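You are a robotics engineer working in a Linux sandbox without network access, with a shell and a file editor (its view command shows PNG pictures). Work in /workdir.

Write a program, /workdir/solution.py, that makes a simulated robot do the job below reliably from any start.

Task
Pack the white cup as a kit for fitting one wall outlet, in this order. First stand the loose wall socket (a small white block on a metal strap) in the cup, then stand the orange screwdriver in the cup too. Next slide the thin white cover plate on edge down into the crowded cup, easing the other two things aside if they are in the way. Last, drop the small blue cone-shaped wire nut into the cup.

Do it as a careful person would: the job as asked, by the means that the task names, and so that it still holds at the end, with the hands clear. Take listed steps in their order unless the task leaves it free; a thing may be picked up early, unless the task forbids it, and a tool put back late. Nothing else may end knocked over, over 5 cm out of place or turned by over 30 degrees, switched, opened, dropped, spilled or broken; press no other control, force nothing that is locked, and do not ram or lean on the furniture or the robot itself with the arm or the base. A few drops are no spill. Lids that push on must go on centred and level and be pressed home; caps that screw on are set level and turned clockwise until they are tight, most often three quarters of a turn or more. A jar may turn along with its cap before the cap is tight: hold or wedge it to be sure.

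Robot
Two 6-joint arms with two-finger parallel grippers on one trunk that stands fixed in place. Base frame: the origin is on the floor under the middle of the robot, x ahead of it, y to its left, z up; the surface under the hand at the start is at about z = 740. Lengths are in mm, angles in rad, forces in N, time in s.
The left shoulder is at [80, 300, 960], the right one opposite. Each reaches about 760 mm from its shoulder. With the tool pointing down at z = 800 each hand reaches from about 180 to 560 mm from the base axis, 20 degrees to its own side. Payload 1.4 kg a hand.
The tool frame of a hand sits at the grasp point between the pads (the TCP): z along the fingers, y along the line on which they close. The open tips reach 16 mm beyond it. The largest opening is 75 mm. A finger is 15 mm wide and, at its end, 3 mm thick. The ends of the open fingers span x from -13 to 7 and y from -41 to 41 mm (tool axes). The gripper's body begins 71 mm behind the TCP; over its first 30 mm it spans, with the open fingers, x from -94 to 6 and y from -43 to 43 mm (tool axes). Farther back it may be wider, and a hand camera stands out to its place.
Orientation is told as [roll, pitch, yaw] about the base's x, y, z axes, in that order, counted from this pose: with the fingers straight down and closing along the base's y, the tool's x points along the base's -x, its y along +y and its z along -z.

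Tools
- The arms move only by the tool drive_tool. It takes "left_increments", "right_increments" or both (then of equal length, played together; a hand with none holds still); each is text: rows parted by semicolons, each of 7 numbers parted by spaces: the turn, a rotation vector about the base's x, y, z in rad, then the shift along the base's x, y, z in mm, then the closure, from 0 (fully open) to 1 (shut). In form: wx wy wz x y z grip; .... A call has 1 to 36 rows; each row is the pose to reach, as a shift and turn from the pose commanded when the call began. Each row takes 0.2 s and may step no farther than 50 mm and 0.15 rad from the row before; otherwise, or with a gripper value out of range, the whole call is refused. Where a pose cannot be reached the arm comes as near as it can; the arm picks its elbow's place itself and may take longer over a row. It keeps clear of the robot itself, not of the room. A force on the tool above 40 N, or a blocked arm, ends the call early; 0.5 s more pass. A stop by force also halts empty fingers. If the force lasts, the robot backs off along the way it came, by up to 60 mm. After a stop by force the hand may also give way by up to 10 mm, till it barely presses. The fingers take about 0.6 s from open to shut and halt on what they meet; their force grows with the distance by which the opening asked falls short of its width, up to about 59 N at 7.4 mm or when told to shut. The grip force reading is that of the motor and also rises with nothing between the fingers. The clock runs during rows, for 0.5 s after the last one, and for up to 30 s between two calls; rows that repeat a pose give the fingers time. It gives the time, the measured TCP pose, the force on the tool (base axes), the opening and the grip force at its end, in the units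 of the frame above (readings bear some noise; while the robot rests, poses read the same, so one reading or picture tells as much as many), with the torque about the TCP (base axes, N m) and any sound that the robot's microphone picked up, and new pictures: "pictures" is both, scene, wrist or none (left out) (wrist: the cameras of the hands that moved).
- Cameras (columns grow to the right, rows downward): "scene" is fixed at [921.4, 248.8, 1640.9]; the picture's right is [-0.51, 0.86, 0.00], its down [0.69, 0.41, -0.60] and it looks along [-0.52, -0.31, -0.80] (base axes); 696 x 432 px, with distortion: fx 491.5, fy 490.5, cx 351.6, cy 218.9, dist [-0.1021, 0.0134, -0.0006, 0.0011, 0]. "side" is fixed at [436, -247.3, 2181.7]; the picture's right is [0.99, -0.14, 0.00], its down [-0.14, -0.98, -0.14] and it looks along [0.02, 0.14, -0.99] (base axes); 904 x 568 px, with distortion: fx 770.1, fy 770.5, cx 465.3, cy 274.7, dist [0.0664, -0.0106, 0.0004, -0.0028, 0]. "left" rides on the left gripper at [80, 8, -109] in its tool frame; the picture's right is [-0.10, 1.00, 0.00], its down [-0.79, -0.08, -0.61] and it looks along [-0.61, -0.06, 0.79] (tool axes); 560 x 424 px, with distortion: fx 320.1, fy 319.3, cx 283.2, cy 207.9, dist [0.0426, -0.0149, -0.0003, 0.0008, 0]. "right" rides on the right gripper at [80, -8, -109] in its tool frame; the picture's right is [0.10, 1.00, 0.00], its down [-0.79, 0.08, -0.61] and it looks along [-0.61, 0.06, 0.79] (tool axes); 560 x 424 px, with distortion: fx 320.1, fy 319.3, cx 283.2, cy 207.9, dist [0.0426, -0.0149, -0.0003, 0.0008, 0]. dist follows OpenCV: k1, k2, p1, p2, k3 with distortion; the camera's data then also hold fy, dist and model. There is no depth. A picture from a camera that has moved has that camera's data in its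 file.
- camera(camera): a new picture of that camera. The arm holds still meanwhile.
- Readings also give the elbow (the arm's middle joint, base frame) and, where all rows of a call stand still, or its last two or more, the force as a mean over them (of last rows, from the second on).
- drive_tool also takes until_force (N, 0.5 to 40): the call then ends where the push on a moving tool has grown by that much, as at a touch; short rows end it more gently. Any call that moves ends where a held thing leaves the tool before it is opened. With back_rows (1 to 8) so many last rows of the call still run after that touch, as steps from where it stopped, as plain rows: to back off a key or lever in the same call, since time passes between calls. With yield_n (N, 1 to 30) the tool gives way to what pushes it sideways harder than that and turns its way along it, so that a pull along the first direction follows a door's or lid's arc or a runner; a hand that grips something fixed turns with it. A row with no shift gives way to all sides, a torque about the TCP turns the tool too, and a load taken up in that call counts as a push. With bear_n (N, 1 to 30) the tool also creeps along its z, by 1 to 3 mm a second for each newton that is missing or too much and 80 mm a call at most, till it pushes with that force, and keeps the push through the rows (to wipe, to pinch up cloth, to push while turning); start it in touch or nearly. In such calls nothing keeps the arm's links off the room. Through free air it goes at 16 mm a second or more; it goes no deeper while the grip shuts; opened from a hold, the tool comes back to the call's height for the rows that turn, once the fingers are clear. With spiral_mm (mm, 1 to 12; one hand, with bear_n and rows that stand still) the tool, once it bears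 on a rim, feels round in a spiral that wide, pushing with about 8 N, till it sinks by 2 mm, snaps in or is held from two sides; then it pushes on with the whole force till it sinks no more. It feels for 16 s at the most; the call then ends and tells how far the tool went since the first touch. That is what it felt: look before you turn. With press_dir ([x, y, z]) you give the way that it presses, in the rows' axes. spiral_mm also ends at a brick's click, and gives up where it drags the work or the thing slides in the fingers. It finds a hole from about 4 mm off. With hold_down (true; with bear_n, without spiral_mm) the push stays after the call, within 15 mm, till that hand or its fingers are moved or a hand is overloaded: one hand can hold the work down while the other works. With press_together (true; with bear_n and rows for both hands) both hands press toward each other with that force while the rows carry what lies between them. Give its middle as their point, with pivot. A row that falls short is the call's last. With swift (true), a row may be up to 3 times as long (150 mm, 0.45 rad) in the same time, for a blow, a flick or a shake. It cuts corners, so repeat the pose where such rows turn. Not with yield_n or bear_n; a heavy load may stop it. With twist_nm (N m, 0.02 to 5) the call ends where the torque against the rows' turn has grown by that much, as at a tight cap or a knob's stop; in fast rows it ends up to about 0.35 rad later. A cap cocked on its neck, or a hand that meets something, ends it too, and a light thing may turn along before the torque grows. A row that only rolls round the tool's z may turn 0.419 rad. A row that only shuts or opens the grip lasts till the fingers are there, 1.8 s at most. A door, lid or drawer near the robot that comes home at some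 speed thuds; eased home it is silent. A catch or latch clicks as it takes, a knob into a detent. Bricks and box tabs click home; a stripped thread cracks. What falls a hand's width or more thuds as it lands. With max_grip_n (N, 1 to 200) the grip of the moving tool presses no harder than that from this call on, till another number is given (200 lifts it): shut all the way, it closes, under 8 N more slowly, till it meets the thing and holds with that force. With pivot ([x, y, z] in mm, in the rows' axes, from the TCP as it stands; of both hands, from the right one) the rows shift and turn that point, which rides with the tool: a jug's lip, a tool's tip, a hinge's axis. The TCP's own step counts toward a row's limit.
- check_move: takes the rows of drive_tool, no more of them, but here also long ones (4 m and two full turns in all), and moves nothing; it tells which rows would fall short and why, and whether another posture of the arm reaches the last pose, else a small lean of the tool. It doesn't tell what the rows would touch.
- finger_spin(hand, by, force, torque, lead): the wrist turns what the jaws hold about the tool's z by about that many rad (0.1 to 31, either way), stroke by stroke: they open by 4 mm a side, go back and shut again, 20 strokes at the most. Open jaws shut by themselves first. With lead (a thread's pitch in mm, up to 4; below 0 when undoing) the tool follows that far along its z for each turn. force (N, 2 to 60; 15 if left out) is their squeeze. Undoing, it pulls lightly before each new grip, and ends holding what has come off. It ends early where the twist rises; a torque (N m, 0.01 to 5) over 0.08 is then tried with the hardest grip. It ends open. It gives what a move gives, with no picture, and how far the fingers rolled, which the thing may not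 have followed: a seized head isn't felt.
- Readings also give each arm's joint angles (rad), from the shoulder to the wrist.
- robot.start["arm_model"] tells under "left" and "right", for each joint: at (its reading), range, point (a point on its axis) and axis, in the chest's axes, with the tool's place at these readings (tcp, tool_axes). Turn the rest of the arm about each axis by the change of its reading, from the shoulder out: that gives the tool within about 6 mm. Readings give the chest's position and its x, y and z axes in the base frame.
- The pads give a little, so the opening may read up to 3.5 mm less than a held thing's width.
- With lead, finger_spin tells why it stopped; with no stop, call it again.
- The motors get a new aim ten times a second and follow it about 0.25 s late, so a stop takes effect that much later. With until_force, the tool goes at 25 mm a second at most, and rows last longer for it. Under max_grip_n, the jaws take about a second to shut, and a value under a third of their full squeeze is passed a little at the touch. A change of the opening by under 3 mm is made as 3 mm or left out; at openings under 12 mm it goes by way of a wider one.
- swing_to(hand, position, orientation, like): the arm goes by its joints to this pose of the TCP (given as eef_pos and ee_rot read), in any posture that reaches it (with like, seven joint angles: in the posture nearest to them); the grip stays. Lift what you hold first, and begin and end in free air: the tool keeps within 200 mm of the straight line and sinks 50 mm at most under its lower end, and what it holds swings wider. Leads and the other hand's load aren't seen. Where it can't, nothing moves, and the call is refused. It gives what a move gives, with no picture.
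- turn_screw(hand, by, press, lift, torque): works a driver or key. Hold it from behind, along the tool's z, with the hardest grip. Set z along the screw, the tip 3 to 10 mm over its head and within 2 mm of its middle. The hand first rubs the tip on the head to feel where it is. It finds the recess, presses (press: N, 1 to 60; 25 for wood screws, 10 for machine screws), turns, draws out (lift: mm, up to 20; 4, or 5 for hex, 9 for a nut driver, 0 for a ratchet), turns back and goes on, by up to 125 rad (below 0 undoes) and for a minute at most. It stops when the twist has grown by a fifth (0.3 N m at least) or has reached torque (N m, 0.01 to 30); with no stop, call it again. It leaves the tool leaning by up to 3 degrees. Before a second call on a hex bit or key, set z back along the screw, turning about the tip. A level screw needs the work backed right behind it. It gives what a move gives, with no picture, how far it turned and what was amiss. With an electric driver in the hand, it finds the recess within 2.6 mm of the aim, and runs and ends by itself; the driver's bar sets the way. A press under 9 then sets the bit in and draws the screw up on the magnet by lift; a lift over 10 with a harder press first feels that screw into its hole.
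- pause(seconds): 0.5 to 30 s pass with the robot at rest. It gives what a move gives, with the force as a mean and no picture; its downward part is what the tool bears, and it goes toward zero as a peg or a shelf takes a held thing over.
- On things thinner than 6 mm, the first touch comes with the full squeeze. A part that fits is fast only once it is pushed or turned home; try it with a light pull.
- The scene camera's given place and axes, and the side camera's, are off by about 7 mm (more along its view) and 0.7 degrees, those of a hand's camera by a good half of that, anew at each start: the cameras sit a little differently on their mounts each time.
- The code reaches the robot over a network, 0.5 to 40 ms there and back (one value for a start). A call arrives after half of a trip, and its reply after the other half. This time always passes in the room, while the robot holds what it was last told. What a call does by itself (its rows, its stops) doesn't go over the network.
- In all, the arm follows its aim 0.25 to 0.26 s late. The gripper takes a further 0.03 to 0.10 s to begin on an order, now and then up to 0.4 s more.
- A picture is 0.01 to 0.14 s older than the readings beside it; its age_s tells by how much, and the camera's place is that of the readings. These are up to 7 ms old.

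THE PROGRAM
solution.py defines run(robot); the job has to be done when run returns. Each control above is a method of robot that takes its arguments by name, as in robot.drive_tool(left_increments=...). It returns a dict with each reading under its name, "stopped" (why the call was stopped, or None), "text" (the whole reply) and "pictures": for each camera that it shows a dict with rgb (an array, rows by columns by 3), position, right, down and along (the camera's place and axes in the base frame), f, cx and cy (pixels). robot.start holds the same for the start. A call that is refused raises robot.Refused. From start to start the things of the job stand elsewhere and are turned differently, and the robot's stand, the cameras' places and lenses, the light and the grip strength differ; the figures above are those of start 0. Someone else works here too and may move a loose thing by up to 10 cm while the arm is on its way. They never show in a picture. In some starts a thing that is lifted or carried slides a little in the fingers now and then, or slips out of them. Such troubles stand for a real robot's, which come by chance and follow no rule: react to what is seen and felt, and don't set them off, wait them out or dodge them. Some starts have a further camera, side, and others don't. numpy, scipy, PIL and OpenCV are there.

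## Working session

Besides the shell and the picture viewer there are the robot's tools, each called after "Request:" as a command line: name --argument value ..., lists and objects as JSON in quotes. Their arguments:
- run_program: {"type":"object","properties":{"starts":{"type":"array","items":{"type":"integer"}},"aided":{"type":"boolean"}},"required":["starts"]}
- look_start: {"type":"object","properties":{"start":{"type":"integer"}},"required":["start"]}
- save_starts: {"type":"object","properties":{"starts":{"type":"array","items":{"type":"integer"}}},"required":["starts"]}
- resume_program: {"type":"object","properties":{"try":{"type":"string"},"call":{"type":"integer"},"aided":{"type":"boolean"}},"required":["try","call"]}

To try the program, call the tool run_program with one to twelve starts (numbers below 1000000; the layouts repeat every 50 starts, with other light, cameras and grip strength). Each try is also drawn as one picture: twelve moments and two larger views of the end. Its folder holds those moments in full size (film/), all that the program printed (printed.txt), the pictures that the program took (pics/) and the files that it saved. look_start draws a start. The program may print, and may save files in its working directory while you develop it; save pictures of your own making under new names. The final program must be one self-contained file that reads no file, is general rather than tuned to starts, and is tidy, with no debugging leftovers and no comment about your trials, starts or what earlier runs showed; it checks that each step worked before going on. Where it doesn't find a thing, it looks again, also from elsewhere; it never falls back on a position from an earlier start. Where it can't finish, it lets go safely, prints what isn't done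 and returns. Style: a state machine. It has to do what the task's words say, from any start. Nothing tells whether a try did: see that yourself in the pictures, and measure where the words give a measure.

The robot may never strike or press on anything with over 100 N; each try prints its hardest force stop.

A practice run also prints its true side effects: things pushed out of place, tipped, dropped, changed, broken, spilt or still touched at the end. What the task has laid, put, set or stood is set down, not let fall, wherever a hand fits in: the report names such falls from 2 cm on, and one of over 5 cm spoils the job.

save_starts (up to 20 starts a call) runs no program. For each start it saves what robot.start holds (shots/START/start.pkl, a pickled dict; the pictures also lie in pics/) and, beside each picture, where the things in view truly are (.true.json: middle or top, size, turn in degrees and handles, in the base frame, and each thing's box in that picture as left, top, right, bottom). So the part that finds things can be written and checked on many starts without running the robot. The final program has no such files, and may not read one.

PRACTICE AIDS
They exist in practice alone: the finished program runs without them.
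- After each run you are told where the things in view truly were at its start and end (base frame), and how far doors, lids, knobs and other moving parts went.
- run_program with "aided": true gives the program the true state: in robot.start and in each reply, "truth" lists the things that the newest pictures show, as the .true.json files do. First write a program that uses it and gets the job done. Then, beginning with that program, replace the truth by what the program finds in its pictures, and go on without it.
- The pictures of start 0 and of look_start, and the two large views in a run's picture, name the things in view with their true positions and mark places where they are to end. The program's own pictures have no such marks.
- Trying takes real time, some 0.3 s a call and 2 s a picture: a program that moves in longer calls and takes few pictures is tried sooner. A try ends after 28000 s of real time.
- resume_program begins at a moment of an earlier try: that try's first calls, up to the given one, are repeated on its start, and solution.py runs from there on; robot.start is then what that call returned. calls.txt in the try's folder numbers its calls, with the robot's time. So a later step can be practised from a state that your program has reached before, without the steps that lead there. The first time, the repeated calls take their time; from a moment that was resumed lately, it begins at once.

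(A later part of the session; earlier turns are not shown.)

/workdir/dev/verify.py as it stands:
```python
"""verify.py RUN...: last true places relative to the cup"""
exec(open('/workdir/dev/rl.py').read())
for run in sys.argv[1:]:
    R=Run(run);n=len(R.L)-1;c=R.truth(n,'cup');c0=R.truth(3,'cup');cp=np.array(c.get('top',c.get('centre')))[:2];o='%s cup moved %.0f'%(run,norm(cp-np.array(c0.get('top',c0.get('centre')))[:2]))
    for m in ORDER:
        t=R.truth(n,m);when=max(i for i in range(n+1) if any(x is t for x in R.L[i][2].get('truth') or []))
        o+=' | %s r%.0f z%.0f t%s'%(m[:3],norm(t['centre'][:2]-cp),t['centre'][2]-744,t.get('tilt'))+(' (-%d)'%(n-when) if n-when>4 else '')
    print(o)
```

Request:
run_program --starts '[3002,3005,3008,3011,3014,3017,3020,3023,3026,3029,3032,3035]' --aided true

```text
start 3002: the program ran to its end; ended at 342 s after 200 calls; force stops 0; side effects: none; picture: runs/038_start3002/film.png
truly, at the start (base frame, mm): unfitted wall receptacle middle [488.0, 303.0, 752.0], turned -125.0 degrees; wash cup top [612.0, 130.0, 744.0], turned 167.0 degrees; cross screwdriver middle [392.0, -214.0, 755.0], turned 161.0 degrees; outlet cover plate middle [397.0, 82.0, 743.0], turned -108.0 degrees; wire nut middle [469.0, 193.0, 752.0], turned 18.0 degrees; pendulum lock middle [539.0, -340.0, 787.0], turned to -0.0 degrees (shut 0.0, open 44.0); laser level switch middle [574.0, -339.0, 841.0], turned to -0.0 degrees (shut 0.0, open 44.0); laser level middle [580.0, -350.0, 787.0], turned -75.0 degrees; stud finder middle [420.0, -530.0, 756.0], turned 70.0 degrees; stud finder switch middle [405.0, -570.0, 778.0], turned to -0.0 degrees (shut 0.0, open 44.0); brush cup middle [612.0, 130.0, 795.0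], turned 167.0 degrees; flagging tape middle [460.0, -45.0, 755.0], turned -90.0 degrees; electrical box middle [580.0, -530.0, 775.0], turned -40.0 degrees; wire nut middle [654.0, 424.0, 755.0], turned -97.0 degrees; wire nut middle [682.0, 392.0, 755.0], turned -87.0 degrees; wire nut middle [710.0, 361.0, 755.0], turned -171.0 degrees
truly, at the end (base frame, mm): unfitted wall receptacle middle [636.0, 122.0, 795.0], turned -102.0 degrees; wash cup top [614.0, 127.0, 744.0], turned 171.0 degrees; cross screwdriver middle [629.0, 140.0, 833.0], turned -108.0 degrees; outlet cover plate middle [607.0, 130.0, 801.0], turned -109.0 degrees; wire nut middle [596.0, 140.0, 750.0], turned -112.0 degrees; laser level switch middle [574.0, -339.0, 841.0], turned to -0.0 degrees (shut 0.0, open 44.0); pendulum lock middle [539.0, -340.0, 787.0], turned to -0.0 degrees (shut 0.0, open 44.0); stud finder middle [420.0, -530.0, 756.0], turned 70.0 degrees; stud finder switch middle [405.0, -570.0, 778.0], turned to -0.0 degrees (shut 0.0, open 44.0); laser level middle [580.0, -350.0, 787.0], turned -75.0 degrees; electrical box middle [580.0, -530.0, 775.0], turned -40.0 degrees; flagging tape middle [460.0, -45.0, 755.0], turned -90.0 degrees; wire nut middle [654.0, 424.0, 755.0], turned -97.0 degrees
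truly, parts that move: pendulum lock turns from 0 (shut) to 44 (open) degrees: -0 at the start, -0 to -0 on the way, -0 at the end; laser level switch turns from 0 (shut) to 44 (open) degrees: -0 at the start, -0 to -0 on the way, -0 at the end; stud finder switch turns from 0 (shut) to 44 (open) degrees: -0 at the start, -0 to -0 on the way, -0 at the end; voltage pen switch turns from 0 (shut) to 44 (open) degrees: -0 at the start, -0 to -0 on the way, -0 at the end; print button slides from 0 (shut) to 3 (open) mm: -0 at the start, -0 to -0 on the way, -0 at the end; label dial turns from 0 (shut) to 120 (open) degrees: 0 at the start, 0 to 0 on the way, 0 at the end
The cup is packed.

start 3005: the program ran to its end; ended at 362 s after 198 calls; force stops 0; side effects: none; picture: runs/038_start3005/film.png
truly, at the start (base frame, mm): unfitted wall receptacle middle [514.0, 179.0, 752.0], turned -67.0 degrees; cross screwdriver middle [448.0, -369.0, 755.0], turned 77.0 degrees; outlet cover plate middle [366.0, 3.0, 743.0], turned -63.0 degrees; wire nut middle [457.0, 17.0, 752.0], turned 71.0 degrees; flagging tape middle [460.0, -190.0, 755.0], turned -90.0 degrees; pendulum lock middle [539.0, -390.0, 787.0], turned to -0.0 degrees (shut 0.0, open 44.0); laser level switch middle [574.0, -389.0, 841.0], turned to -0.0 degrees (shut 0.0, open 44.0); laser level middle [580.0, -400.0, 787.0], turned -75.0 degrees; wire nut middle [654.0, 374.0, 755.0], turned -97.0 degrees; brush cup middle [580.0, 70.0, 795.0], turned -165.0 degrees; stud finder middle [420.0, -580.0, 756.0], turned 70.0 degrees; wire nut middle [682.0, 342.0, 755.0], turned -87.0 degrees; wire nut middle [654.0, 469.0, 755.0], turned -180.0 degrees; stud finder switch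 middle [405.0, -620.0, 778.0], turned to -0.0 degrees (shut 0.0, open 44.0); wire nut middle [710.0, 311.0, 755.0], turned -171.0 degrees; wire nut middle [682.0, 438.0, 755.0], turned -175.0 degrees
truly, at the end (base frame, mm): unfitted wall receptacle middle [603.0, 57.0, 796.0], turned -116.0 degrees; wash cup top [583.0, 67.0, 744.0], turned -161.0 degrees; cross screwdriver middle [600.0, 77.0, 832.0], turned -118.0 degrees; outlet cover plate middle [572.0, 73.0, 801.0], turned -117.0 degrees; laser level switch middle [574.0, -389.0, 841.0], turned to -0.0 degrees (shut 0.0, open 44.0); pendulum lock middle [539.0, -390.0, 787.0], turned to -0.0 degrees (shut 0.0, open 44.0); flagging tape middle [460.0, -190.0, 755.0], turned -90.0 degrees; stud finder middle [420.0, -580.0, 756.0], turned 70.0 degrees; laser level middle [580.0, -400.0, 787.0], turned -75.0 degrees; stud finder switch middle [405.0, -620.0, 778.0], turned to -0.0 degrees (shut 0.0, open 44.0); electrical box middle [580.0, -580.0, 775.0], turned -40.0 degrees; wire nut middle [654.0, 374.0, 755.0], turned -97.0 degrees; wire nut middle [654.0, 469.0, 755.0], turned -180.0 degrees
truly, parts that move: pendulum lock turns from 0 (shut) to 44 (open) degrees: -0 at the start, -0 to -0 on the way, -0 at the end; laser level switch turns from 0 (shut) to 44 (open) degrees: -0 at the start, -0 to -0 on the way, -0 at the end; stud finder switch turns from 0 (shut) to 44 (open) degrees: -0 at the start, -0 to -0 on the way, -0 at the end; voltage pen switch turns from 0 (shut) to 44 (open) degrees: -0 at the start, -0 to -0 on the way, -0 at the end; print button slides from 0 (shut) to 3 (open) mm: -0 at the start, -0 to -0 on the way, -0 at the end; label dial turns from 0 (shut) to 120 (open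) degrees: 0 at the start, 0 to 0 on the way, 0 at the end
Setback: the plate is not seen where it was
The cup is packed.

start 3008: the program ran to its end; ended at 289 s after 164 calls; force stops 0; side effects: none; picture: runs/038_start3008/film.png
truly, at the start (base frame, mm): unfitted wall receptacle middle [512.0, 386.0, 752.0], turned -175.0 degrees; wash cup top [591.0, 68.0, 744.0], turned -147.0 degrees; cross screwdriver middle [401.0, -158.0, 755.0], turned 107.0 degrees; outlet cover plate middle [445.0, 66.0, 743.0], turned 117.0 degrees; wire nut middle [586.0, 206.0, 752.0], turned -25.0 degrees; pendulum lock middle [589.0, -390.0, 787.0], turned to -0.0 degrees (shut 0.0, open 44.0); laser level switch middle [624.0, -389.0, 841.0], turned to -0.0 degrees (shut 0.0, open 44.0); laser level middle [630.0, -400.0, 787.0], turned -75.0 degrees; flagging tape middle [510.0, -79.0, 755.0], turned -90.0 degrees; stud finder middle [470.0, -580.0, 756.0], turned 70.0 degrees; electrical box middle [630.0, -580.0, 775.0], turned -40.0 degrees; brush cup middle [591.0, 68.0, 795.0], turned -147.0 degrees; nine-volt battery middle [700.0, 550.0, 748.0], turned -77.0 degrees
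truly, at the end (base frame, mm): unfitted wall receptacle middle [616.0, 54.0, 796.0], turned 57.0 degrees; wash cup top [598.0, 66.0, 744.0], turned -152.0 degrees; cross screwdriver middle [598.0, 48.0, 833.0], turned 65.0 degrees; outlet cover plate middle [586.0, 71.0, 801.0], turned -113.0 degrees; wire nut middle [583.0, 83.0, 756.0], turned -80.0 degrees; pendulum lock middle [589.0, -390.0, 787.0], turned to -0.0 degrees (shut 0.0, open 44.0); laser level switch middle [624.0, -389.0, 841.0], turned to -0.0 degrees (shut 0.0, open 44.0); stud finder middle [470.0, -580.0, 756.0], turned 70.0 degrees; stud finder switch middle [455.0, -620.0, 778.0], turned to -0.0 degrees (shut 0.0, open 44.0); laser level middle [630.0, -400.0, 787.0], turned -75.0 degrees; flagging tape middle [510.0, -79.0, 755.0], turned -90.0 degrees
truly, parts that move: pendulum lock turns from 0 (shut) to 44 (open) degrees: -0 at the start, -0 to -0 on the way, -0 at the end; laser level switch turns from 0 (shut) to 44 (open) degrees: -0 at the start, -0 to -0 on the way, -0 at the end; voltage pen switch turns from 0 (shut) to 44 (open) degrees: -0 at the start, -0 to -0 on the way, -0 at the end; print button slides from 0 (shut) to 3 (open) mm: -0 at the start, -0 to -0 on the way, -0 at the end; label dial turns from 0 (shut) to 120 (open) degrees: 0 at the start, 0 to 0 on the way, 0 at the end; stud finder switch turns from 0 (shut) to 44 (open) degrees: -0 at the start, -0 to -0 on the way, -0 at the end
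The cup is packed.

start 3011: the program ran to its end; ended at 308 s after 172 calls; force stops 0; side effects: none; picture: runs/038_start3011/film.png
truly, at the start (base frame, mm): unfitted wall receptacle middle [460.0, 399.0, 752.0], turned -172.0 degrees; cross screwdriver middle [378.0, -304.0, 755.0], turned -50.0 degrees; outlet cover plate middle [357.0, 64.0, 743.0], turned -90.0 degrees; wire nut middle [319.0, 318.0, 752.0], turned 135.0 degrees; pendulum lock middle [539.0, -340.0, 787.0], turned to -0.0 degrees (shut 0.0, open 44.0); laser level switch middle [574.0, -339.0, 841.0], turned to -0.0 degrees (shut 0.0, open 44.0); laser level middle [580.0, -350.0, 787.0], turned -75.0 degrees; stud finder middle [420.0, -530.0, 756.0], turned 70.0 degrees; flagging tape middle [460.0, -34.0, 755.0], turned -90.0 degrees; wire nut middle [654.0, 424.0, 755.0], turned -97.0 degrees; electrical box middle [580.0, -530.0, 775.0], turned -40.0 degrees; brush cup middle [653.0, 136.0, 795.0], turned 118.0 degrees; wire nut middle [682.0, 392.0, 755.0], turned -87.0 degrees; wire nut middle [710.0, 361.0, 755.0], turned -171.0 degrees; wire nut middle [654.0, 519.0, 755.0], turned -180.0 degrees; wire nut middle [682.0, 488.0, 755.0], turned -175.0 degrees
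truly, at the end (base frame, mm): unfitted wall receptacle middle [672.0, 126.0, 795.0], turned 62.0 degrees; wash cup top [653.0, 136.0, 744.0], turned 117.0 degrees; cross screwdriver middle [668.0, 148.0, 833.0], turned -111.0 degrees; outlet cover plate middle [642.0, 141.0, 801.0], turned -113.0 degrees; wire nut middle [642.0, 110.0, 788.0], turned 105.0 degrees; laser level switch middle [574.0, -339.0, 841.0], turned to -0.0 degrees (shut 0.0, open 44.0); pendulum lock middle [539.0, -340.0, 787.0], turned to -0.0 degrees (shut 0.0, open 44.0); stud finder middle [420.0, -530.0, 756.0], turned 70.0 degrees; stud finder switch middle [405.0, -570.0, 778.0], turned to -0.0 degrees (shut 0.0, open 44.0); laser level middle [580.0, -350.0, 787.0], turned -75.0 degrees; electrical box middle [580.0, -530.0, 775.0], turned -40.0 degrees; flagging tape middle [460.0, -34.0, 755.0], turned -90.0 degrees; wire nut middle [654.0, 424.0, 755.0], turned -97.0 degrees
truly, parts that move: pendulum lock turns from 0 (shut) to 44 (open) degrees: -0 at the start, -0 to -0 on the way, -0 at the end; laser level switch turns from 0 (shut) to 44 (open) degrees: -0 at the start, -0 to -0 on the way, -0 at the end; voltage pen switch turns from 0 (shut) to 44 (open) degrees: -0 at the start, -0 to -0 on the way, -0 at the end; print button slides from 0 (shut) to 3 (open) mm: -0 at the start, -0 to -0 on the way, -0 at the end; label dial turns from 0 (shut) to 120 (open) degrees: 0 at the start, 0 to 0 on the way, 0 at the end; stud finder switch turns from 0 (shut) to 44 (open) degrees: -0 at the start, -0 to -0 on the way, -0 at the end
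The cup is packed.

start 3014: the program ran to its end; ended at 319 s after 174 calls; force stops 0; side effects: none; picture: runs/038_start3014/film.png
truly, at the start (base frame, mm): unfitted wall receptacle middle [413.0, 332.0, 752.0], turned -113.0 degrees; cross screwdriver middle [488.0, -232.0, 755.0], turned 69.0 degrees; outlet cover plate middle [510.0, 114.0, 743.0], turned 174.0 degrees; wire nut middle [499.0, 387.0, 752.0], turned 149.0 degrees; pendulum lock middle [589.0, -340.0, 787.0], turned to -0.0 degrees (shut 0.0, open 44.0); laser level switch middle [624.0, -339.0, 841.0], turned to -0.0 degrees (shut 0.0, open 44.0); laser level middle [630.0, -350.0, 787.0], turned -75.0 degrees; stud finder middle [470.0, -530.0, 756.0], turned 70.0 degrees; stud finder switch middle [455.0, -570.0, 778.0], turned to -0.0 degrees (shut 0.0, open 44.0); brush cup middle [653.0, 162.0, 795.0], turned -63.0 degrees; flagging tape middle [510.0, -27.0, 755.0], turned -90.0 degrees; electrical box middle [630.0, -530.0, 775.0], turned -40.0 degrees; wire nut middle [704.0, 424.0, 755.0], turned -97.0 degrees; wire nut middle [732.0, 392.0, 755.0], turned -87.0 degrees; wire nut middle [760.0, 361.0, 755.0], turned -171.0 degrees; wire nut middle [704.0, 519.0, 755.0], turned -180.0 degrees
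truly, at the end (base frame, mm): unfitted wall receptacle middle [685.0, 155.0, 796.0], turned -96.0 degrees; wash cup top [662.0, 157.0, 744.0], turned -58.0 degrees; cross screwdriver middle [674.0, 171.0, 833.0], turned -102.0 degrees; outlet cover plate middle [650.0, 160.0, 801.0], turned 75.0 degrees; stud finder switch middle [455.0, -570.0, 778.0], turned to -0.0 degrees (shut 0.0, open 44.0); stud finder middle [470.0, -530.0, 756.0], turned 70.0 degrees; pendulum lock middle [589.0, -340.0, 787.0], turned to -0.0 degrees (shut 0.0, open 44.0); laser level switch middle [624.0, -339.0, 841.0], turned to -0.0 degrees (shut 0.0, open 44.0); laser level middle [630.0, -350.0, 787.0], turned -75.0 degrees; electrical box middle [630.0, -530.0, 775.0], turned -40.0 degrees
truly, parts that move: pendulum lock turns from 0 (shut) to 44 (open) degrees: -0 at the start, -0 to -0 on the way, -0 at the end; laser level switch turns from 0 (shut) to 44 (open) degrees: -0 at the start, -0 to -0 on the way, -0 at the end; stud finder switch turns from 0 (shut) to 44 (open) degrees: -0 at the start, -0 to -0 on the way, -0 at the end; voltage pen switch turns from 0 (shut) to 44 (open) degrees: -0 at the start, -0 to -0 on the way, -0 at the end; print button slides from 0 (shut) to 3 (open) mm: -0 at the start, -0 to -0 on the way, -0 at the end; label dial turns from 0 (shut) to 120 (open) degrees: 0 at the start, 0 to 0 on the way, 0 at the end
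Setback: the screwdriver is not seen where it was
The cup is packed.

start 3017: the program ran to its end; ended at 492 s after 266 calls; force stops 0; side effects: none; picture: runs/038_start3017/film.png
truly, at the start (base frame, mm): unfitted wall receptacle middle [450.0, 227.0, 752.0], turned 65.0 degrees; wash cup top [485.0, -8.0, 744.0], turned 118.0 degrees; cross screwdriver middle [345.0, -298.0, 755.0], turned 97.0 degrees; outlet cover plate middle [315.0, 95.0, 743.0], turned 76.0 degrees; wire nut middle [466.0, 106.0, 752.0], turned 54.0 degrees; laser level switch middle [524.0, -389.0, 841.0], turned to -0.0 degrees (shut 0.0, open 44.0); laser level middle [530.0, -400.0, 787.0], turned -75.0 degrees; flagging tape middle [475.0, -140.0, 755.0], turned -90.0 degrees; wire nut middle [604.0, 374.0, 755.0], turned -97.0 degrees; wire nut middle [632.0, 342.0, 755.0], turned -87.0 degrees; wire nut middle [660.0, 311.0, 755.0], turned -171.0 degrees; wire nut middle [632.0, 438.0, 755.0], turned -175.0 degrees; parts tray middle [660.0, 390.0, 754.0], turned -90.0 degrees; stud finder middle [370.0, -580.0, 756.0], turned 70.0 degrees; wire nut middle [660.0, 406.0, 755.0], turned -173.0 degrees; brush cup middle [485.0, -8.0, 795.0], turned 118.0 degrees
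truly, at the end (base frame, mm): unfitted wall receptacle middle [512.0, -28.0, 796.0], turned -131.0 degrees; wash cup top [495.0, -13.0, 744.0], turned 113.0 degrees; cross screwdriver middle [492.0, -30.0, 833.0], turned 53.0 degrees; outlet cover plate middle [487.0, -8.0, 801.0], turned 56.0 degrees; wire nut middle [484.0, 5.0, 756.0], turned 17.0 degrees; laser level switch middle [524.0, -389.0, 841.0], turned to -0.0 degrees (shut 0.0, open 44.0); pendulum lock middle [489.0, -390.0, 787.0], turned to -0.0 degrees (shut 0.0, open 44.0); laser level middle [530.0, -400.0, 787.0], turned -75.0 degrees; stud finder middle [370.0, -580.0, 756.0], turned 70.0 degrees; stud finder switch middle [355.0, -620.0, 778.0], turned to -0.0 degrees (shut 0.0, open 44.0); flagging tape middle [475.0, -140.0, 755.0], turned -90.0 degrees; wire nut middle [604.0, 374.0, 755.0], turned -97.0 degrees; electrical box middle [530.0, -580.0, 775.0], turned -40.0 degrees; wire nut middle [604.0, 469.0, 755.0], turned -180.0 degrees; wire nut middle [632.0, 342.0, 755.0], turned -87.0 degrees; wire nut middle [632.0, 438.0, 755.0], turned -175.0 degrees
truly, parts that move: laser level switch turns from 0 (shut) to 44 (open) degrees: -0 at the start, -0 to -0 on the way, -0 at the end; voltage pen switch turns from 0 (shut) to 44 (open) degrees: -0 at the start, -0 to -0 on the way, -0 at the end; stud finder switch turns from 0 (shut) to 44 (open) degrees: -0 at the start, -0 to -0 on the way, -0 at the end; pendulum lock turns from 0 (shut) to 44 (open) degrees: -0 at the start, -0 to -0 on the way, -0 at the end; print button slides from 0 (shut) to 3 (open) mm: -0 at the start, -0 to -0 on the way, -0 at the end
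Setback: the socket is not seen where it was
Setback: the socket is not seen where it was
Setback: the socket has moved
   STOP 73 stopped in row 6 (left hand): the held thing left the tool; the commanded pose is now the measured one
Setback: the socket slipped out of the left hand
   STOP 85 stopped in row 5 (left hand): the held thing left the tool; the commanded pose is now the measured one
Setback: the socket slipped out of the left hand
The cup is packed.

start 3020: the program ran to its end; ended at 350 s after 199 calls; force stops 0; side effects: none; picture: runs/038_start3020/film.png
truly, at the start (base frame, mm): unfitted wall receptacle middle [430.0, 485.0, 752.0], turned 97.0 degrees; wash cup top [625.0, 133.0, 744.0], turned 21.0 degrees; cross screwdriver middle [402.0, -66.0, 755.0], turned -7.0 degrees; outlet cover plate middle [477.0, 211.0, 743.0], turned 109.0 degrees; wire nut middle [462.0, 365.0, 752.0], turned 17.0 degrees; pendulum lock middle [539.0, -390.0, 787.0], turned to -0.0 degrees (shut 0.0, open 44.0); laser level switch middle [574.0, -389.0, 841.0], turned to -0.0 degrees (shut 0.0, open 44.0); laser level middle [580.0, -400.0, 787.0], turned -75.0 degrees; flagging tape middle [460.0, 46.0, 755.0], turned -90.0 degrees; wire nut middle [654.0, 374.0, 755.0], turned -97.0 degrees; brush cup middle [625.0, 133.0, 795.0], turned 21.0 degrees; stud finder middle [420.0, -580.0, 756.0], turned 70.0 degrees; wire nut middle [682.0, 342.0, 755.0], turned -87.0 degrees; wire nut middle [654.0, 469.0, 755.0], turned -180.0 degrees; wire nut middle [710.0, 311.0, 755.0], turned -171.0 degrees; wire nut middle [682.0, 438.0, 755.0], turned -175.0 degrees
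truly, at the end (base frame, mm): unfitted wall receptacle middle [650.0, 122.0, 796.0], turned -108.0 degrees; wash cup top [629.0, 129.0, 744.0], turned 25.0 degrees; cross screwdriver middle [644.0, 140.0, 832.0], turned -110.0 degrees; outlet cover plate middle [622.0, 131.0, 801.0], turned 72.0 degrees; wire nut middle [606.0, 129.0, 751.0], turned 79.0 degrees; laser level switch middle [574.0, -389.0, 841.0], turned to -0.0 degrees (shut 0.0, open 44.0); pendulum lock middle [539.0, -390.0, 787.0], turned to -0.0 degrees (shut 0.0, open 44.0); stud finder middle [420.0, -580.0, 756.0], turned 70.0 degrees; laser level middle [580.0, -400.0, 787.0], turned -75.0 degrees; stud finder switch middle [405.0, -620.0, 778.0], turned to -0.0 degrees (shut 0.0, open 44.0); electrical box middle [580.0, -580.0, 775.0], turned -40.0 degrees; flagging tape middle [460.0, 46.0, 755.0], turned -90.0 degrees; wire nut middle [654.0, 374.0, 755.0], turned -97.0 degrees
truly, parts that move: pendulum lock turns from 0 (shut) to 44 (open) degrees: -0 at the start, -0 to -0 on the way, -0 at the end; laser level switch turns from 0 (shut) to 44 (open) degrees: -0 at the start, -0 to -0 on the way, -0 at the end; voltage pen switch turns from 0 (shut) to 44 (open) degrees: -0 at the start, -0 to -0 on the way, -0 at the end; label dial turns from 0 (shut) to 120 (open) degrees: 0 at the start, 0 to 0 on the way, 0 at the end; battery cover turns from 0 (shut) to 110 (open) degrees: -0 at the start, -0 to -0 on the way, -0 at the end; print button slides from 0 (shut) to 3 (open) mm: -0 at the start, -0 to -0 on the way, -0 at the end; stud finder switch turns from 0 (shut) to 44 (open) degrees: -0 at the start, -0 to -0 on the way, -0 at the end
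The cup is packed.

start 3023: the program ran to its end; ended at 325 s after 175 calls; force stops 0; side effects: none; picture: runs/038_start3023/film.png
truly, at the start (base frame, mm): unfitted wall receptacle middle [340.0, 413.0, 752.0], turned -2.0 degrees; wash cup top [534.0, 83.0, 744.0], turned -123.0 degrees; cross screwdriver middle [376.0, -110.0, 755.0], turned 12.0 degrees; outlet cover plate middle [295.0, 262.0, 743.0], turned 24.0 degrees; wire nut middle [444.0, 380.0, 752.0], turned -128.0 degrees; laser level switch middle [524.0, -389.0, 841.0], turned to -0.0 degrees (shut 0.0, open 44.0); laser level middle [530.0, -400.0, 787.0], turned -75.0 degrees; wire nut middle [604.0, 374.0, 755.0], turned -97.0 degrees; brush cup middle [534.0, 83.0, 795.0], turned -123.0 degrees; wire nut middle [632.0, 342.0, 755.0], turned -87.0 degrees; flagging tape middle [410.0, 38.0, 755.0], turned -90.0 degrees; wire nut middle [660.0, 311.0, 755.0], turned -171.0 degrees; wire nut middle [604.0, 469.0, 755.0], turned -180.0 degrees; wire nut middle [632.0, 438.0, 755.0], turned -175.0 degrees; stud finder middle [370.0, -580.0, 756.0], turned 70.0 degrees; parts tray middle [660.0, 390.0, 754.0], turned -90.0 degrees
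truly, at the end (base frame, mm): unfitted wall receptacle middle [558.0, 69.0, 796.0], turned -114.0 degrees; wash cup top [538.0, 78.0, 744.0], turned -122.0 degrees; cross screwdriver middle [549.0, 94.0, 832.0], turned -124.0 degrees; outlet cover plate middle [530.0, 82.0, 801.0], turned 68.0 degrees; laser level switch middle [524.0, -389.0, 841.0], turned to -0.0 degrees (shut 0.0, open 44.0); pendulum lock middle [489.0, -390.0, 787.0], turned to -0.0 degrees (shut 0.0, open 44.0); laser level middle [530.0, -400.0, 787.0], turned -75.0 degrees; stud finder middle [370.0, -580.0, 756.0], turned 70.0 degrees; stud finder switch middle [355.0, -620.0, 778.0], turned to -0.0 degrees (shut 0.0, open 44.0); electrical box middle [530.0, -580.0, 775.0], turned -40.0 degrees; wire nut middle [604.0, 374.0, 755.0], turned -97.0 degrees; wire nut middle [604.0, 469.0, 755.0], turned -180.0 degrees; wire nut middle [632.0, 342.0, 755.0], turned -87.0 degrees; wire nut middle [632.0, 438.0, 755.0], turned -175.0 degrees; flagging tape middle [410.0, 38.0, 755.0], turned -90.0 degrees; wire nut middle [632.0, 469.0, 755.0], turned -88.0 degrees
truly, parts that move: laser level switch turns from 0 (shut) to 44 (open) degrees: -0 at the start, -0 to -0 on the way, -0 at the end; pendulum lock turns from 0 (shut) to 44 (open) degrees: -0 at the start, -0 to -0 on the way, -0 at the end; stud finder switch turns from 0 (shut) to 44 (open) degrees: -0 at the start, -0 to -0 on the way, -0 at the end; voltage pen switch turns from 0 (shut) to 44 (open) degrees: -0 at the start, -0 to -0 on the way, -0 at the end; print button slides from 0 (shut) to 3 (open) mm: -0 at the start, -0 to -0 on the way, -0 at the end; label dial turns from 0 (shut) to 120 (open) degrees: 0 at the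 start, 0 to 0 on the way, 0 at the end
Setback: the screwdriver is not seen where it was
The cup is packed.

start 3026: the program ran to its end; ended at 366 s after 208 calls; force stops 0; side effects: none; picture: runs/038_start3026/film.png
truly, at the start (base frame, mm): unfitted wall receptacle middle [450.0, 314.0, 752.0], turned 120.0 degrees; wash cup top [674.0, -34.0, 744.0], turned 158.0 degrees; cross screwdriver middle [421.0, -300.0, 755.0], turned -138.0 degrees; outlet cover plate middle [419.0, -84.0, 743.0], turned 177.0 degrees; wire nut middle [428.0, 121.0, 752.0], turned -19.0 degrees; pendulum lock middle [589.0, -390.0, 787.0], turned to -0.0 degrees (shut 0.0, open 44.0); laser level switch middle [624.0, -389.0, 841.0], turned to -0.0 degrees (shut 0.0, open 44.0); flagging tape middle [544.0, -140.0, 755.0], turned -90.0 degrees; laser level middle [630.0, -400.0, 787.0], turned -75.0 degrees; stud finder middle [470.0, -580.0, 756.0], turned 70.0 degrees; stud finder switch middle [455.0, -620.0, 778.0], turned to -0.0 degrees (shut 0.0, open 44.0); wire nut middle [704.0, 374.0, 755.0], turned -97.0 degrees; wire nut middle [732.0, 342.0, 755.0], turned -87.0 degrees; wire nut middle [704.0, 469.0, 755.0], turned -180.0 degrees; electrical box middle [630.0, -580.0, 775.0], turned -40.0 degrees; wire nut middle [732.0, 438.0, 755.0], turned -175.0 degrees
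truly, at the end (base frame, mm): unfitted wall receptacle middle [696.0, -50.0, 795.0], turned -126.0 degrees; wash cup top [679.0, -38.0, 744.0], turned 162.0 degrees; cross screwdriver middle [688.0, -26.0, 834.0], turned -132.0 degrees; outlet cover plate middle [668.0, -31.0, 801.0], turned -121.0 degrees; wire nut middle [664.0, -64.0, 785.0], turned 8.0 degrees; pendulum lock middle [589.0, -390.0, 787.0], turned to -0.0 degrees (shut 0.0, open 44.0); laser level switch middle [624.0, -389.0, 841.0], turned to -0.0 degrees (shut 0.0, open 44.0); stud finder middle [470.0, -580.0, 756.0], turned 70.0 degrees; stud finder switch middle [455.0, -620.0, 778.0], turned to -0.0 degrees (shut 0.0, open 44.0); laser level middle [630.0, -400.0, 787.0], turned -75.0 degrees; flagging tape middle [544.0, -140.0, 755.0], turned -90.0 degrees
truly, parts that move: pendulum lock turns from 0 (shut) to 44 (open) degrees: -0 at the start, -0 to -0 on the way, -0 at the end; laser level switch turns from 0 (shut) to 44 (open) degrees: -0 at the start, -0 to -0 on the way, -0 at the end; stud finder switch turns from 0 (shut) to 44 (open) degrees: -0 at the start, -0 to -0 on the way, -0 at the end; voltage pen switch turns from 0 (shut) to 44 (open) degrees: -0 at the start, -0 to -0 on the way, -0 at the end; print button slides from 0 (shut) to 3 (open) mm: -0 at the start, -0 to -0 on the way, -0 at the end; label dial turns from 0 (shut) to 120 (open) degrees: 0 at the start, 0 to 0 on the way, 0 at the end; label printer switch turns from 0 (shut) to 44 (open) degrees: 0 at the start, 0 to 0 on the way, 0 at the end
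The cup is packed.

start 3029: the program ran to its end; ended at 653 s after 205 calls; force stops 0; side effects: wire nut was pushed out of place; wire nut was pushed out of place; wire nut was pushed out of place; wire nut was pushed out of place; picture: runs/038_start3029/film.png
truly, at the start (base frame, mm): unfitted wall receptacle middle [496.0, 353.0, 752.0], turned -69.0 degrees; wash cup top [567.0, 57.0, 744.0], turned 61.0 degrees; cross screwdriver middle [332.0, -272.0, 755.0], turned -1.0 degrees; outlet cover plate middle [382.0, 34.0, 743.0], turned -118.0 degrees; wire nut middle [477.0, 127.0, 752.0], turned 179.0 degrees; laser level switch middle [524.0, -389.0, 841.0], turned to -0.0 degrees (shut 0.0, open 44.0); laser level middle [530.0, -400.0, 787.0], turned -75.0 degrees; flagging tape middle [476.0, -140.0, 755.0], turned -90.0 degrees; wire nut middle [604.0, 374.0, 755.0], turned -97.0 degrees; wire nut middle [632.0, 342.0, 755.0], turned -87.0 degrees; wire nut middle [660.0, 311.0, 755.0], turned -171.0 degrees; wire nut middle [604.0, 469.0, 755.0], turned -180.0 degrees; wire nut middle [632.0, 438.0, 755.0], turned -175.0 degrees; parts tray middle [660.0, 390.0, 754.0], turned -90.0 degrees; stud finder middle [370.0, -580.0, 756.0], turned 70.0 degrees; wire nut middle [660.0, 406.0, 755.0], turned -173.0 degrees
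truly, at the end (base frame, mm): unfitted wall receptacle middle [654.0, 400.0, 755.0], turned -150.0 degrees; wash cup top [567.0, 57.0, 744.0], turned 61.0 degrees; cross screwdriver middle [332.0, -272.0, 755.0], turned -1.0 degrees; outlet cover plate middle [382.0, 34.0, 743.0], turned -118.0 degrees; wire nut middle [477.0, 127.0, 752.0], turned 179.0 degrees; laser level switch middle [524.0, -389.0, 841.0], turned to -0.0 degrees (shut 0.0, open 44.0); pendulum lock middle [489.0, -390.0, 787.0], turned to -0.0 degrees (shut 0.0, open 44.0); laser level middle [530.0, -400.0, 787.0], turned -75.0 degrees; stud finder middle [370.0, -580.0, 756.0], turned 70.0 degrees; stud finder switch middle [355.0, -620.0, 778.0], turned to -0.0 degrees (shut 0.0, open 44.0); flagging tape middle [476.0, -140.0, 755.0], turned -90.0 degrees; electrical box middle [530.0, -580.0, 775.0], turned -40.0 degrees; wire nut middle [603.0, 476.0, 755.0], turned 172.0 degrees; wire nut middle [617.0, 461.0, 755.0], turned 80.0 degrees; wire nut middle [632.0, 469.0, 755.0], turned -88.0 degrees; nine-volt battery middle [600.0, 550.0, 748.0], turned -77.0 degrees
truly, parts that move: laser level switch turns from 0 (shut) to 44 (open) degrees: -0 at the start, -0 to -0 on the way, -0 at the end; stud finder switch turns from 0 (shut) to 44 (open) degrees: -0 at the start, -0 to -0 on the way, -0 at the end; pendulum lock turns from 0 (shut) to 44 (open) degrees: -0 at the start, -0 to -0 on the way, -0 at the end; voltage pen switch turns from 0 (shut) to 44 (open) degrees: -0 at the start, -0 to -0 on the way, -0 at the end; print button slides from 0 (shut) to 3 (open) mm: -0 at the start, -0 to -0 on the way, -0 at the end; label dial turns from 0 (shut) to 120 (open) degrees: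 0 at the start, 0 to 0 on the way, 0 at the end; battery cover turns from 0 (shut) to 110 (open) degrees: -0 at the start, -0 to -0 on the way, -0 at the end; detector test button slides from 0 (shut) to 3 (open) mm: -0 at the start, -0 to -0 on the way, -0 at the end
   STOP 43 stopped in row 12 (left hand): the held thing left the tool; the commanded pose is now the measured one
Setback: the socket slipped out of the left hand
Setback: no hand can get at the socket
Setback: the socket was not found
Setback: the socket was not found
Setback: the socket was not found
Setback: no hand can get at the socket
Setback: no hand can get at the socket
Not in the cup: socket, screwdriver, plate, nut

start 3032: the program ran to its end; ended at 393 s after 220 calls; force stops 0; side effects: none; picture: runs/038_start3032/film.png
truly, at the start (base frame, mm): unfitted wall receptacle middle [539.0, 176.0, 752.0], turned 105.0 degrees; wash cup top [609.0, -64.0, 744.0], turned 119.0 degrees; cross screwdriver middle [377.0, -342.0, 755.0], turned -29.0 degrees; outlet cover plate middle [391.0, -4.0, 743.0], turned 97.0 degrees; wire nut middle [518.0, 42.0, 752.0], turned 65.0 degrees; flagging tape middle [460.0, -190.0, 755.0], turned -90.0 degrees; pendulum lock middle [539.0, -390.0, 787.0], turned to -0.0 degrees (shut 0.0, open 44.0); laser level switch middle [574.0, -389.0, 841.0], turned to -0.0 degrees (shut 0.0, open 44.0); laser level middle [580.0, -400.0, 787.0], turned -75.0 degrees; wire nut middle [654.0, 374.0, 755.0], turned -97.0 degrees; stud finder middle [420.0, -580.0, 756.0], turned 70.0 degrees; wire nut middle [682.0, 342.0, 755.0], turned -87.0 degrees; brush cup middle [609.0, -64.0, 795.0], turned 119.0 degrees; wire nut middle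 [654.0, 469.0, 755.0], turned -180.0 degrees; stud finder switch middle [405.0, -620.0, 778.0], turned to -0.0 degrees (shut 0.0, open 44.0); wire nut middle [710.0, 311.0, 755.0], turned -171.0 degrees
truly, at the end (base frame, mm): unfitted wall receptacle middle [630.0, -82.0, 795.0], turned 56.0 degrees; wash cup top [611.0, -69.0, 744.0], turned 120.0 degrees; cross screwdriver middle [628.0, -61.0, 833.0], turned -124.0 degrees; outlet cover plate middle [600.0, -62.0, 801.0], turned -124.0 degrees; laser level switch middle [574.0, -389.0, 841.0], turned to -0.0 degrees (shut 0.0, open 44.0); pendulum lock middle [539.0, -390.0, 787.0], turned to -0.0 degrees (shut 0.0, open 44.0); flagging tape middle [460.0, -190.0, 755.0], turned -90.0 degrees; stud finder middle [420.0, -580.0, 756.0], turned 70.0 degrees; laser level middle [580.0, -400.0, 787.0], turned -75.0 degrees; stud finder switch middle [405.0, -620.0, 778.0], turned to -0.0 degrees (shut 0.0, open 44.0); electrical box middle [580.0, -580.0, 775.0], turned -40.0 degrees; wire nut middle [654.0, 374.0, 755.0], turned -97.0 degrees; wire nut middle [654.0, 469.0, 755.0], turned -180.0 degrees
truly, parts that move: pendulum lock turns from 0 (shut) to 44 (open) degrees: -0 at the start, -0 to -0 on the way, -0 at the end; laser level switch turns from 0 (shut) to 44 (open) degrees: -0 at the start, -0 to -0 on the way, -0 at the end; stud finder switch turns from 0 (shut) to 44 (open) degrees: -0 at the start, -0 to -0 on the way, -0 at the end; voltage pen switch turns from 0 (shut) to 44 (open) degrees: -0 at the start, -0 to -0 on the way, -0 at the end; print button slides from 0 (shut) to 3 (open) mm: -0 at the start, -0 to -0 on the way, -0 at the end; label dial turns from 0 (shut) to 120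 (open) degrees: 0 at the start, 0 to 0 on the way, 0 at the end
   STOP 135 stopped in row 5 (left hand): the held thing left the tool; the commanded pose is now the measured one
Setback: the plate slipped out of the left hand
Setback: the fingers did not close on the plate as they should
The cup is packed.

start 3035: the program ran to its end; ended at 356 s after 183 calls; force stops 0; side effects: none; picture: runs/038_start3035/film.png
truly, at the start (base frame, mm): unfitted wall receptacle middle [459.0, 255.0, 752.0], turned -31.0 degrees; wash cup top [491.0, 100.0, 744.0], turned -133.0 degrees; cross screwdriver middle [444.0, -241.0, 755.0], turned 93.0 degrees; outlet cover plate middle [452.0, -10.0, 743.0], turned -90.0 degrees; wire nut middle [623.0, 181.0, 752.0], turned 80.0 degrees; pendulum lock middle [589.0, -390.0, 787.0], turned to -0.0 degrees (shut 0.0, open 44.0); brush cup middle [491.0, 100.0, 795.0], turned -133.0 degrees; laser level switch middle [624.0, -389.0, 841.0], turned to -0.0 degrees (shut 0.0, open 44.0); flagging tape middle [542.0, -140.0, 755.0], turned -90.0 degrees; laser level middle [630.0, -400.0, 787.0], turned -75.0 degrees; stud finder middle [470.0, -580.0, 756.0], turned 70.0 degrees; stud finder switch middle [455.0, -620.0, 778.0], turned to -0.0 degrees (shut 0.0, open 44.0); wire nut middle [704.0, 374.0, 755.0], turned -97.0 degrees; wire nut middle [732.0, 342.0, 755.0], turned -87.0 degrees; wire nut middle [704.0, 469.0, 755.0], turned -180.0 degrees; electrical box middle [630.0, -580.0, 775.0], turned -40.0 degrees
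truly, at the end (base frame, mm): unfitted wall receptacle middle [514.0, 90.0, 796.0], turned -114.0 degrees; wash cup top [493.0, 98.0, 744.0], turned -130.0 degrees; cross screwdriver middle [509.0, 113.0, 831.0], turned -121.0 degrees; outlet cover plate middle [482.0, 104.0, 801.0], turned 64.0 degrees; wire nut middle [483.0, 71.0, 790.0], turned 52.0 degrees; pendulum lock middle [589.0, -390.0, 787.0], turned to -0.0 degrees (shut 0.0, open 44.0); laser level switch middle [624.0, -389.0, 841.0], turned to -0.0 degrees (shut 0.0, open 44.0); stud finder middle [470.0, -580.0, 756.0], turned 70.0 degrees; stud finder switch middle [455.0, -620.0, 778.0], turned to -0.0 degrees (shut 0.0, open 44.0); brush cup middle [493.0, 98.0, 795.0], turned -130.0 degrees; laser level middle [630.0, -400.0, 787.0], turned -75.0 degrees; flagging tape middle [542.0, -140.0, 755.0], turned -90.0 degrees
truly, parts that move: pendulum lock turns from 0 (shut) to 44 (open) degrees: -0 at the start, -0 to -0 on the way, -0 at the end; laser level switch turns from 0 (shut) to 44 (open) degrees: -0 at the start, -0 to -0 on the way, -0 at the end; stud finder switch turns from 0 (shut) to 44 (open) degrees: -0 at the start, -0 to -0 on the way, -0 at the end; voltage pen switch turns from 0 (shut) to 44 (open) degrees: -0 at the start, -0 to -0 on the way, -0 at the end
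Setback: the screwdriver is not seen where it was
The cup is packed.
```

```bash
cd /workdir; ls runs | grep ^038; python3 dev/verify.py $(ls runs | grep ^038) 2>&1 | tail -40
```

```text
038_start3002
038_start3005
038_start3008
038_start3011
038_start3014
038_start3017
038_start3020
038_start3023
038_start3026
038_start3029
038_start3032
038_start3035
038_start3002 cup moved 4 | soc r23 z51 t86 | scr r20 z89 t96 | pla r8 z57 t93 | nut r22 z6 t101
038_start3005 cup moved 4 | soc r22 z52 t87 | scr r20 z88 t100 | pla r13 z57 t98 | nut r29 z12 t0
038_start3008 cup moved 7 | soc r22 z52 t86 | scr r18 z89 t94 | pla r13 z57 t96 | nut r23 z12 t0
038_start3011 cup moved 0 | soc r21 z51 t86 | scr r19 z89 t96 | pla r12 z57 t98 | nut r28 z44 t11
038_start3014 cup moved 10 | soc r23 z52 t87 | scr r18 z89 t94 | pla r12 z57 t97 | nut r24 z39 t35
038_start3017 cup moved 11 | soc r23 z52 t87 | scr r17 z89 t90 | pla r9 z57 t94 | nut r21 z12 t0
038_start3020 cup moved 6 | soc r22 z52 t87 | scr r19 z88 t99 | pla r7 z57 t92 | nut r23 z7 t96
038_start3023 cup moved 6 | soc r22 z52 t87 | scr r19 z88 t112 | pla r9 z57 t92 | nut r28 z12 t0
038_start3026 cup moved 6 | soc r21 z51 t85 | scr r15 z90 t78 | pla r13 z57 t97 | nut r30 z41 t7
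038_start3029 cup moved 0 | soc r354 z11 t180 | scr r404 z11 t0 | pla r186 z-1 t0 | nut r114 z8 t0
038_start3032 cup moved 5 | soc r23 z51 t86 | scr r19 z89 t92 | pla r13 z57 t96 | nut r29 z45 t35
038_start3035 cup moved 3 | soc r22 z52 t86 | scr r22 z87 t116 | pla r13 z57 t97 | nut r29 z46 t32
```

```bash
cd /workdir; cat runs/038_start3029/printed.txt | head -60; ls runs/038_start3029; wc -l runs/038_start3029/trace.txt; cat dev/tr.sh
```

```text
   STOP 43 stopped in row 12 (left hand): the held thing left the tool; the commanded pose is now the measured one
Setback: the socket slipped out of the left hand
Setback: no hand can get at the socket
Setback: the socket was not found
Setback: the socket was not found
Setback: the socket was not found
Setback: no hand can get at the socket
Setback: no hand can get at the socket
Not in the cup: socket, screwdriver, plate, nut
calls.txt
film
film.png
log.pkl
pics
printed.txt
snaps.pkl
solution.py
trace.txt
102 runs/038_start3029/trace.txt
#!/bin/bash
# tr.sh RUN from-pattern nlines : compact trace
sed -n "/$2/,\$p" /workdir/runs/$1/trace.txt | grep -v "see \|choose\|approach\|carry\|locate" | sed -e 's/cup err/ce/; s/  */ /g; s/\[ /[/g' | cut -c1-${4:-200} | head -${3:-60}
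```

```bash
cd /workdir; cut -c1-220 runs/038_start3029/trace.txt | head -70; head -60 runs/038_start3029/calls.txt | cut -c1-200
```

```text
  0     0s begin socket
  0     0s survey socket
  4     7s find_cup socket
      #6 see cup 0.73/0.94  pre [-5.3 -5.3 -1. ] err [ 0.1 -0.8]
      #8 see cup 0.63/1.00  pre [ 1.2  0.2 -5.1] err [1.6 0.7]
  8    19s locate socket
      #11 see socket 0.69/1.00  pre [ 6.7 -1.4 -4.2] err [-4.2  8.1]
      #11 see nut 0.70/1.00  pre [ 3.5 10.   0. ] err [-1.6 18.7]
 11    28s choose socket
      #11 choose 0.96 ('left', array([-0.,  0.,  7.]), 90) [413.2 370.  752.3]
 11    28s approach socket
      #13 see socket 0.74/1.00  pre [ 3.8 -6.6 -6.6] err [0.3 0.6]
 13    30s grasp socket
      #15 see socket 0.62/1.00  pre [ 1.9 -1.3 -2.8] err [ 1.2 -0.7]
      #21 at grasp off [ 2.7  1.  -0.5] z 0.5 [3.9, 1.3, 1.3]
      #22 gripped 32.3 33.4
 23    42s shift socket
      #29 shifted off [0.2 2.7 1. ] z -1.0 [-3.2, -0.3, -0.6]
 31    54s choose socket
      #31 choose 1.38 ('left', array([-53.,   0.,  14.]), 62) None
 31    54s approach socket
      #34 see socket 0.79/0.94  pre [ 0.8 -4.7  2.2] err [ 0.7 -1.5]
 34    65s grasp socket
      #37 see socket 0.80/0.89  pre [ 0.6 -1.2  0.8] err [ 0.7 -1.7]
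      #40 at grasp off [ 0.  -0.7  0.5] z -0.4 [-0.1, -0.1, 1.9]
      #41 gripped 17.3 27.4
 42    75s carry socket
   STOP 43 stopped in row 12 (left hand): the held thing left the tool; the commanded pose is now the measured one
Setback: the socket slipped out of the left hand
 43    78s recover socket
 46    85s locate socket
      #48 MISS socket 140 ['0.49 socket', '0.48 socket']
      #50 MISS socket 140 ['0.40 socket', '0.36 socket']
 50    92s survey socket
      #59 MISS socket 140 ['0.40 socket', '0.39 socket']
      #61 MISS socket 140 ['0.42 socket', '0.38 socket']
      #65 MISS socket 140 ['0.47 socket', '0.46 socket']
      #67 see socket 0.52/1.00  pre [6.1 5.8 7.8] err [-53.2 122.6]
 67   150s choose socket
      #67 choose 0.00 None None
Setback: no hand can get at the socket
 67   150s recover socket
 68   157s locate socket
      #70 MISS socket 140 ['0.47 socket', '0.46 socket']
      #72 MISS socket 140 ['0.46 socket', '0.40 socket']
 72   168s survey socket
      #77 MISS socket 140 ['0.40 socket face down', '0.36 socket face down']
      #79 MISS socket 140 ['0.31 socket', '0.30 socket']
      #81 MISS socket 140 ['0.42 socket', '0.33 socket face down']
      #83 MISS socket 140 ['0.32 socket face down', '0.27 socket face down']
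      #97 MISS socket 140 ['0.48 socket', '0.47 socket']
      #99 MISS socket 140 ['0.42 socket', '0.39 socket']
Setback: the socket was not found
 99   266s recover socket
100   274s locate socket
100   274s survey socket
      #104 MISS socket 140 ['0.41 socket face down', '0.40 socket face down']
      #106 MISS socket 140 ['0.29 socket face down', '0.32 socket']
      #112 MISS socket 140 ['0.39 socket', '0.39 socket']
      #114 MISS socket 140 ['0.51 socket', '0.41 socket']
      #118 MISS socket 140 ['0.51 socket', '0.49 socket']
      #120 MISS socket 140 ['0.46 socket', '0.43 socket']
      #128 MISS socket 140 ['0.48 socket', '0.46 socket']
      #130 MISS socket 140 ['0.40 socket', '0.38 socket']
Setback: the socket was not found
130   380s recover socket
131   388s locate socket
131   388s survey socket
      #135 MISS socket 140 ['0.37 socket', '0.29 socket face down']
      #137 MISS socket 140 ['0.43 socket face down', '0.33 socket face down']
1 3.7 s drive_tool
2 7.2 s drive_tool
3 7.2 s camera
4 8.9 s camera
5 14.3 s drive_tool
6 14.3 s camera
7 19.3 s drive_tool
8 19.3 s camera
9 24.0 s drive_tool
10 27.5 s drive_tool
11 27.5 s camera
12 30.3 s drive_tool
13 30.4 s camera
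14 32.2 s drive_tool
15 32.2 s camera
16 34.0 s drive_tool
17 34.9 s drive_tool
18 35.6 s drive_tool
19 36.3 s drive_tool
20 37.0 s drive_tool
21 38.1 s drive_tool
22 40.8 s drive_tool
23 42.3 s drive_tool
24 46.5 s drive_tool
25 47.6 s drive_tool
26 48.3 s drive_tool
27 49.0 s drive_tool
28 50.5 s drive_tool
29 51.2 s drive_tool
30 52.8 s drive_tool
31 54.3 s drive_tool
32 62.0 s drive_tool
33 65.0 s drive_tool
34 65.0 s camera
35 66.5 s drive_tool
36 67.2 s drive_tool
37 67.2 s camera
38 68.8 s drive_tool
39 69.5 s drive_tool
40 70.6 s drive_tool
41 73.5 s drive_tool
42 75.1 s drive_tool
43 78.5 s drive_tool
44 80.0 s drive_tool
45 84.0 s drive_tool
46 84.7 s swing_to
47 87.8 s drive_tool
48 87.8 s camera
49 92.1 s drive_tool
50 92.1 s camera
51 97.6 s drive_tool
52 97.6 s camera
53 102.8 s camera
54 111.1 s drive_tool
55 111.1 s camera
56 117.2 s drive_tool
57 117.2 s camera
58 123.3 s drive_tool
59 123.3 s camera
60 130.4 s drive_tool
```

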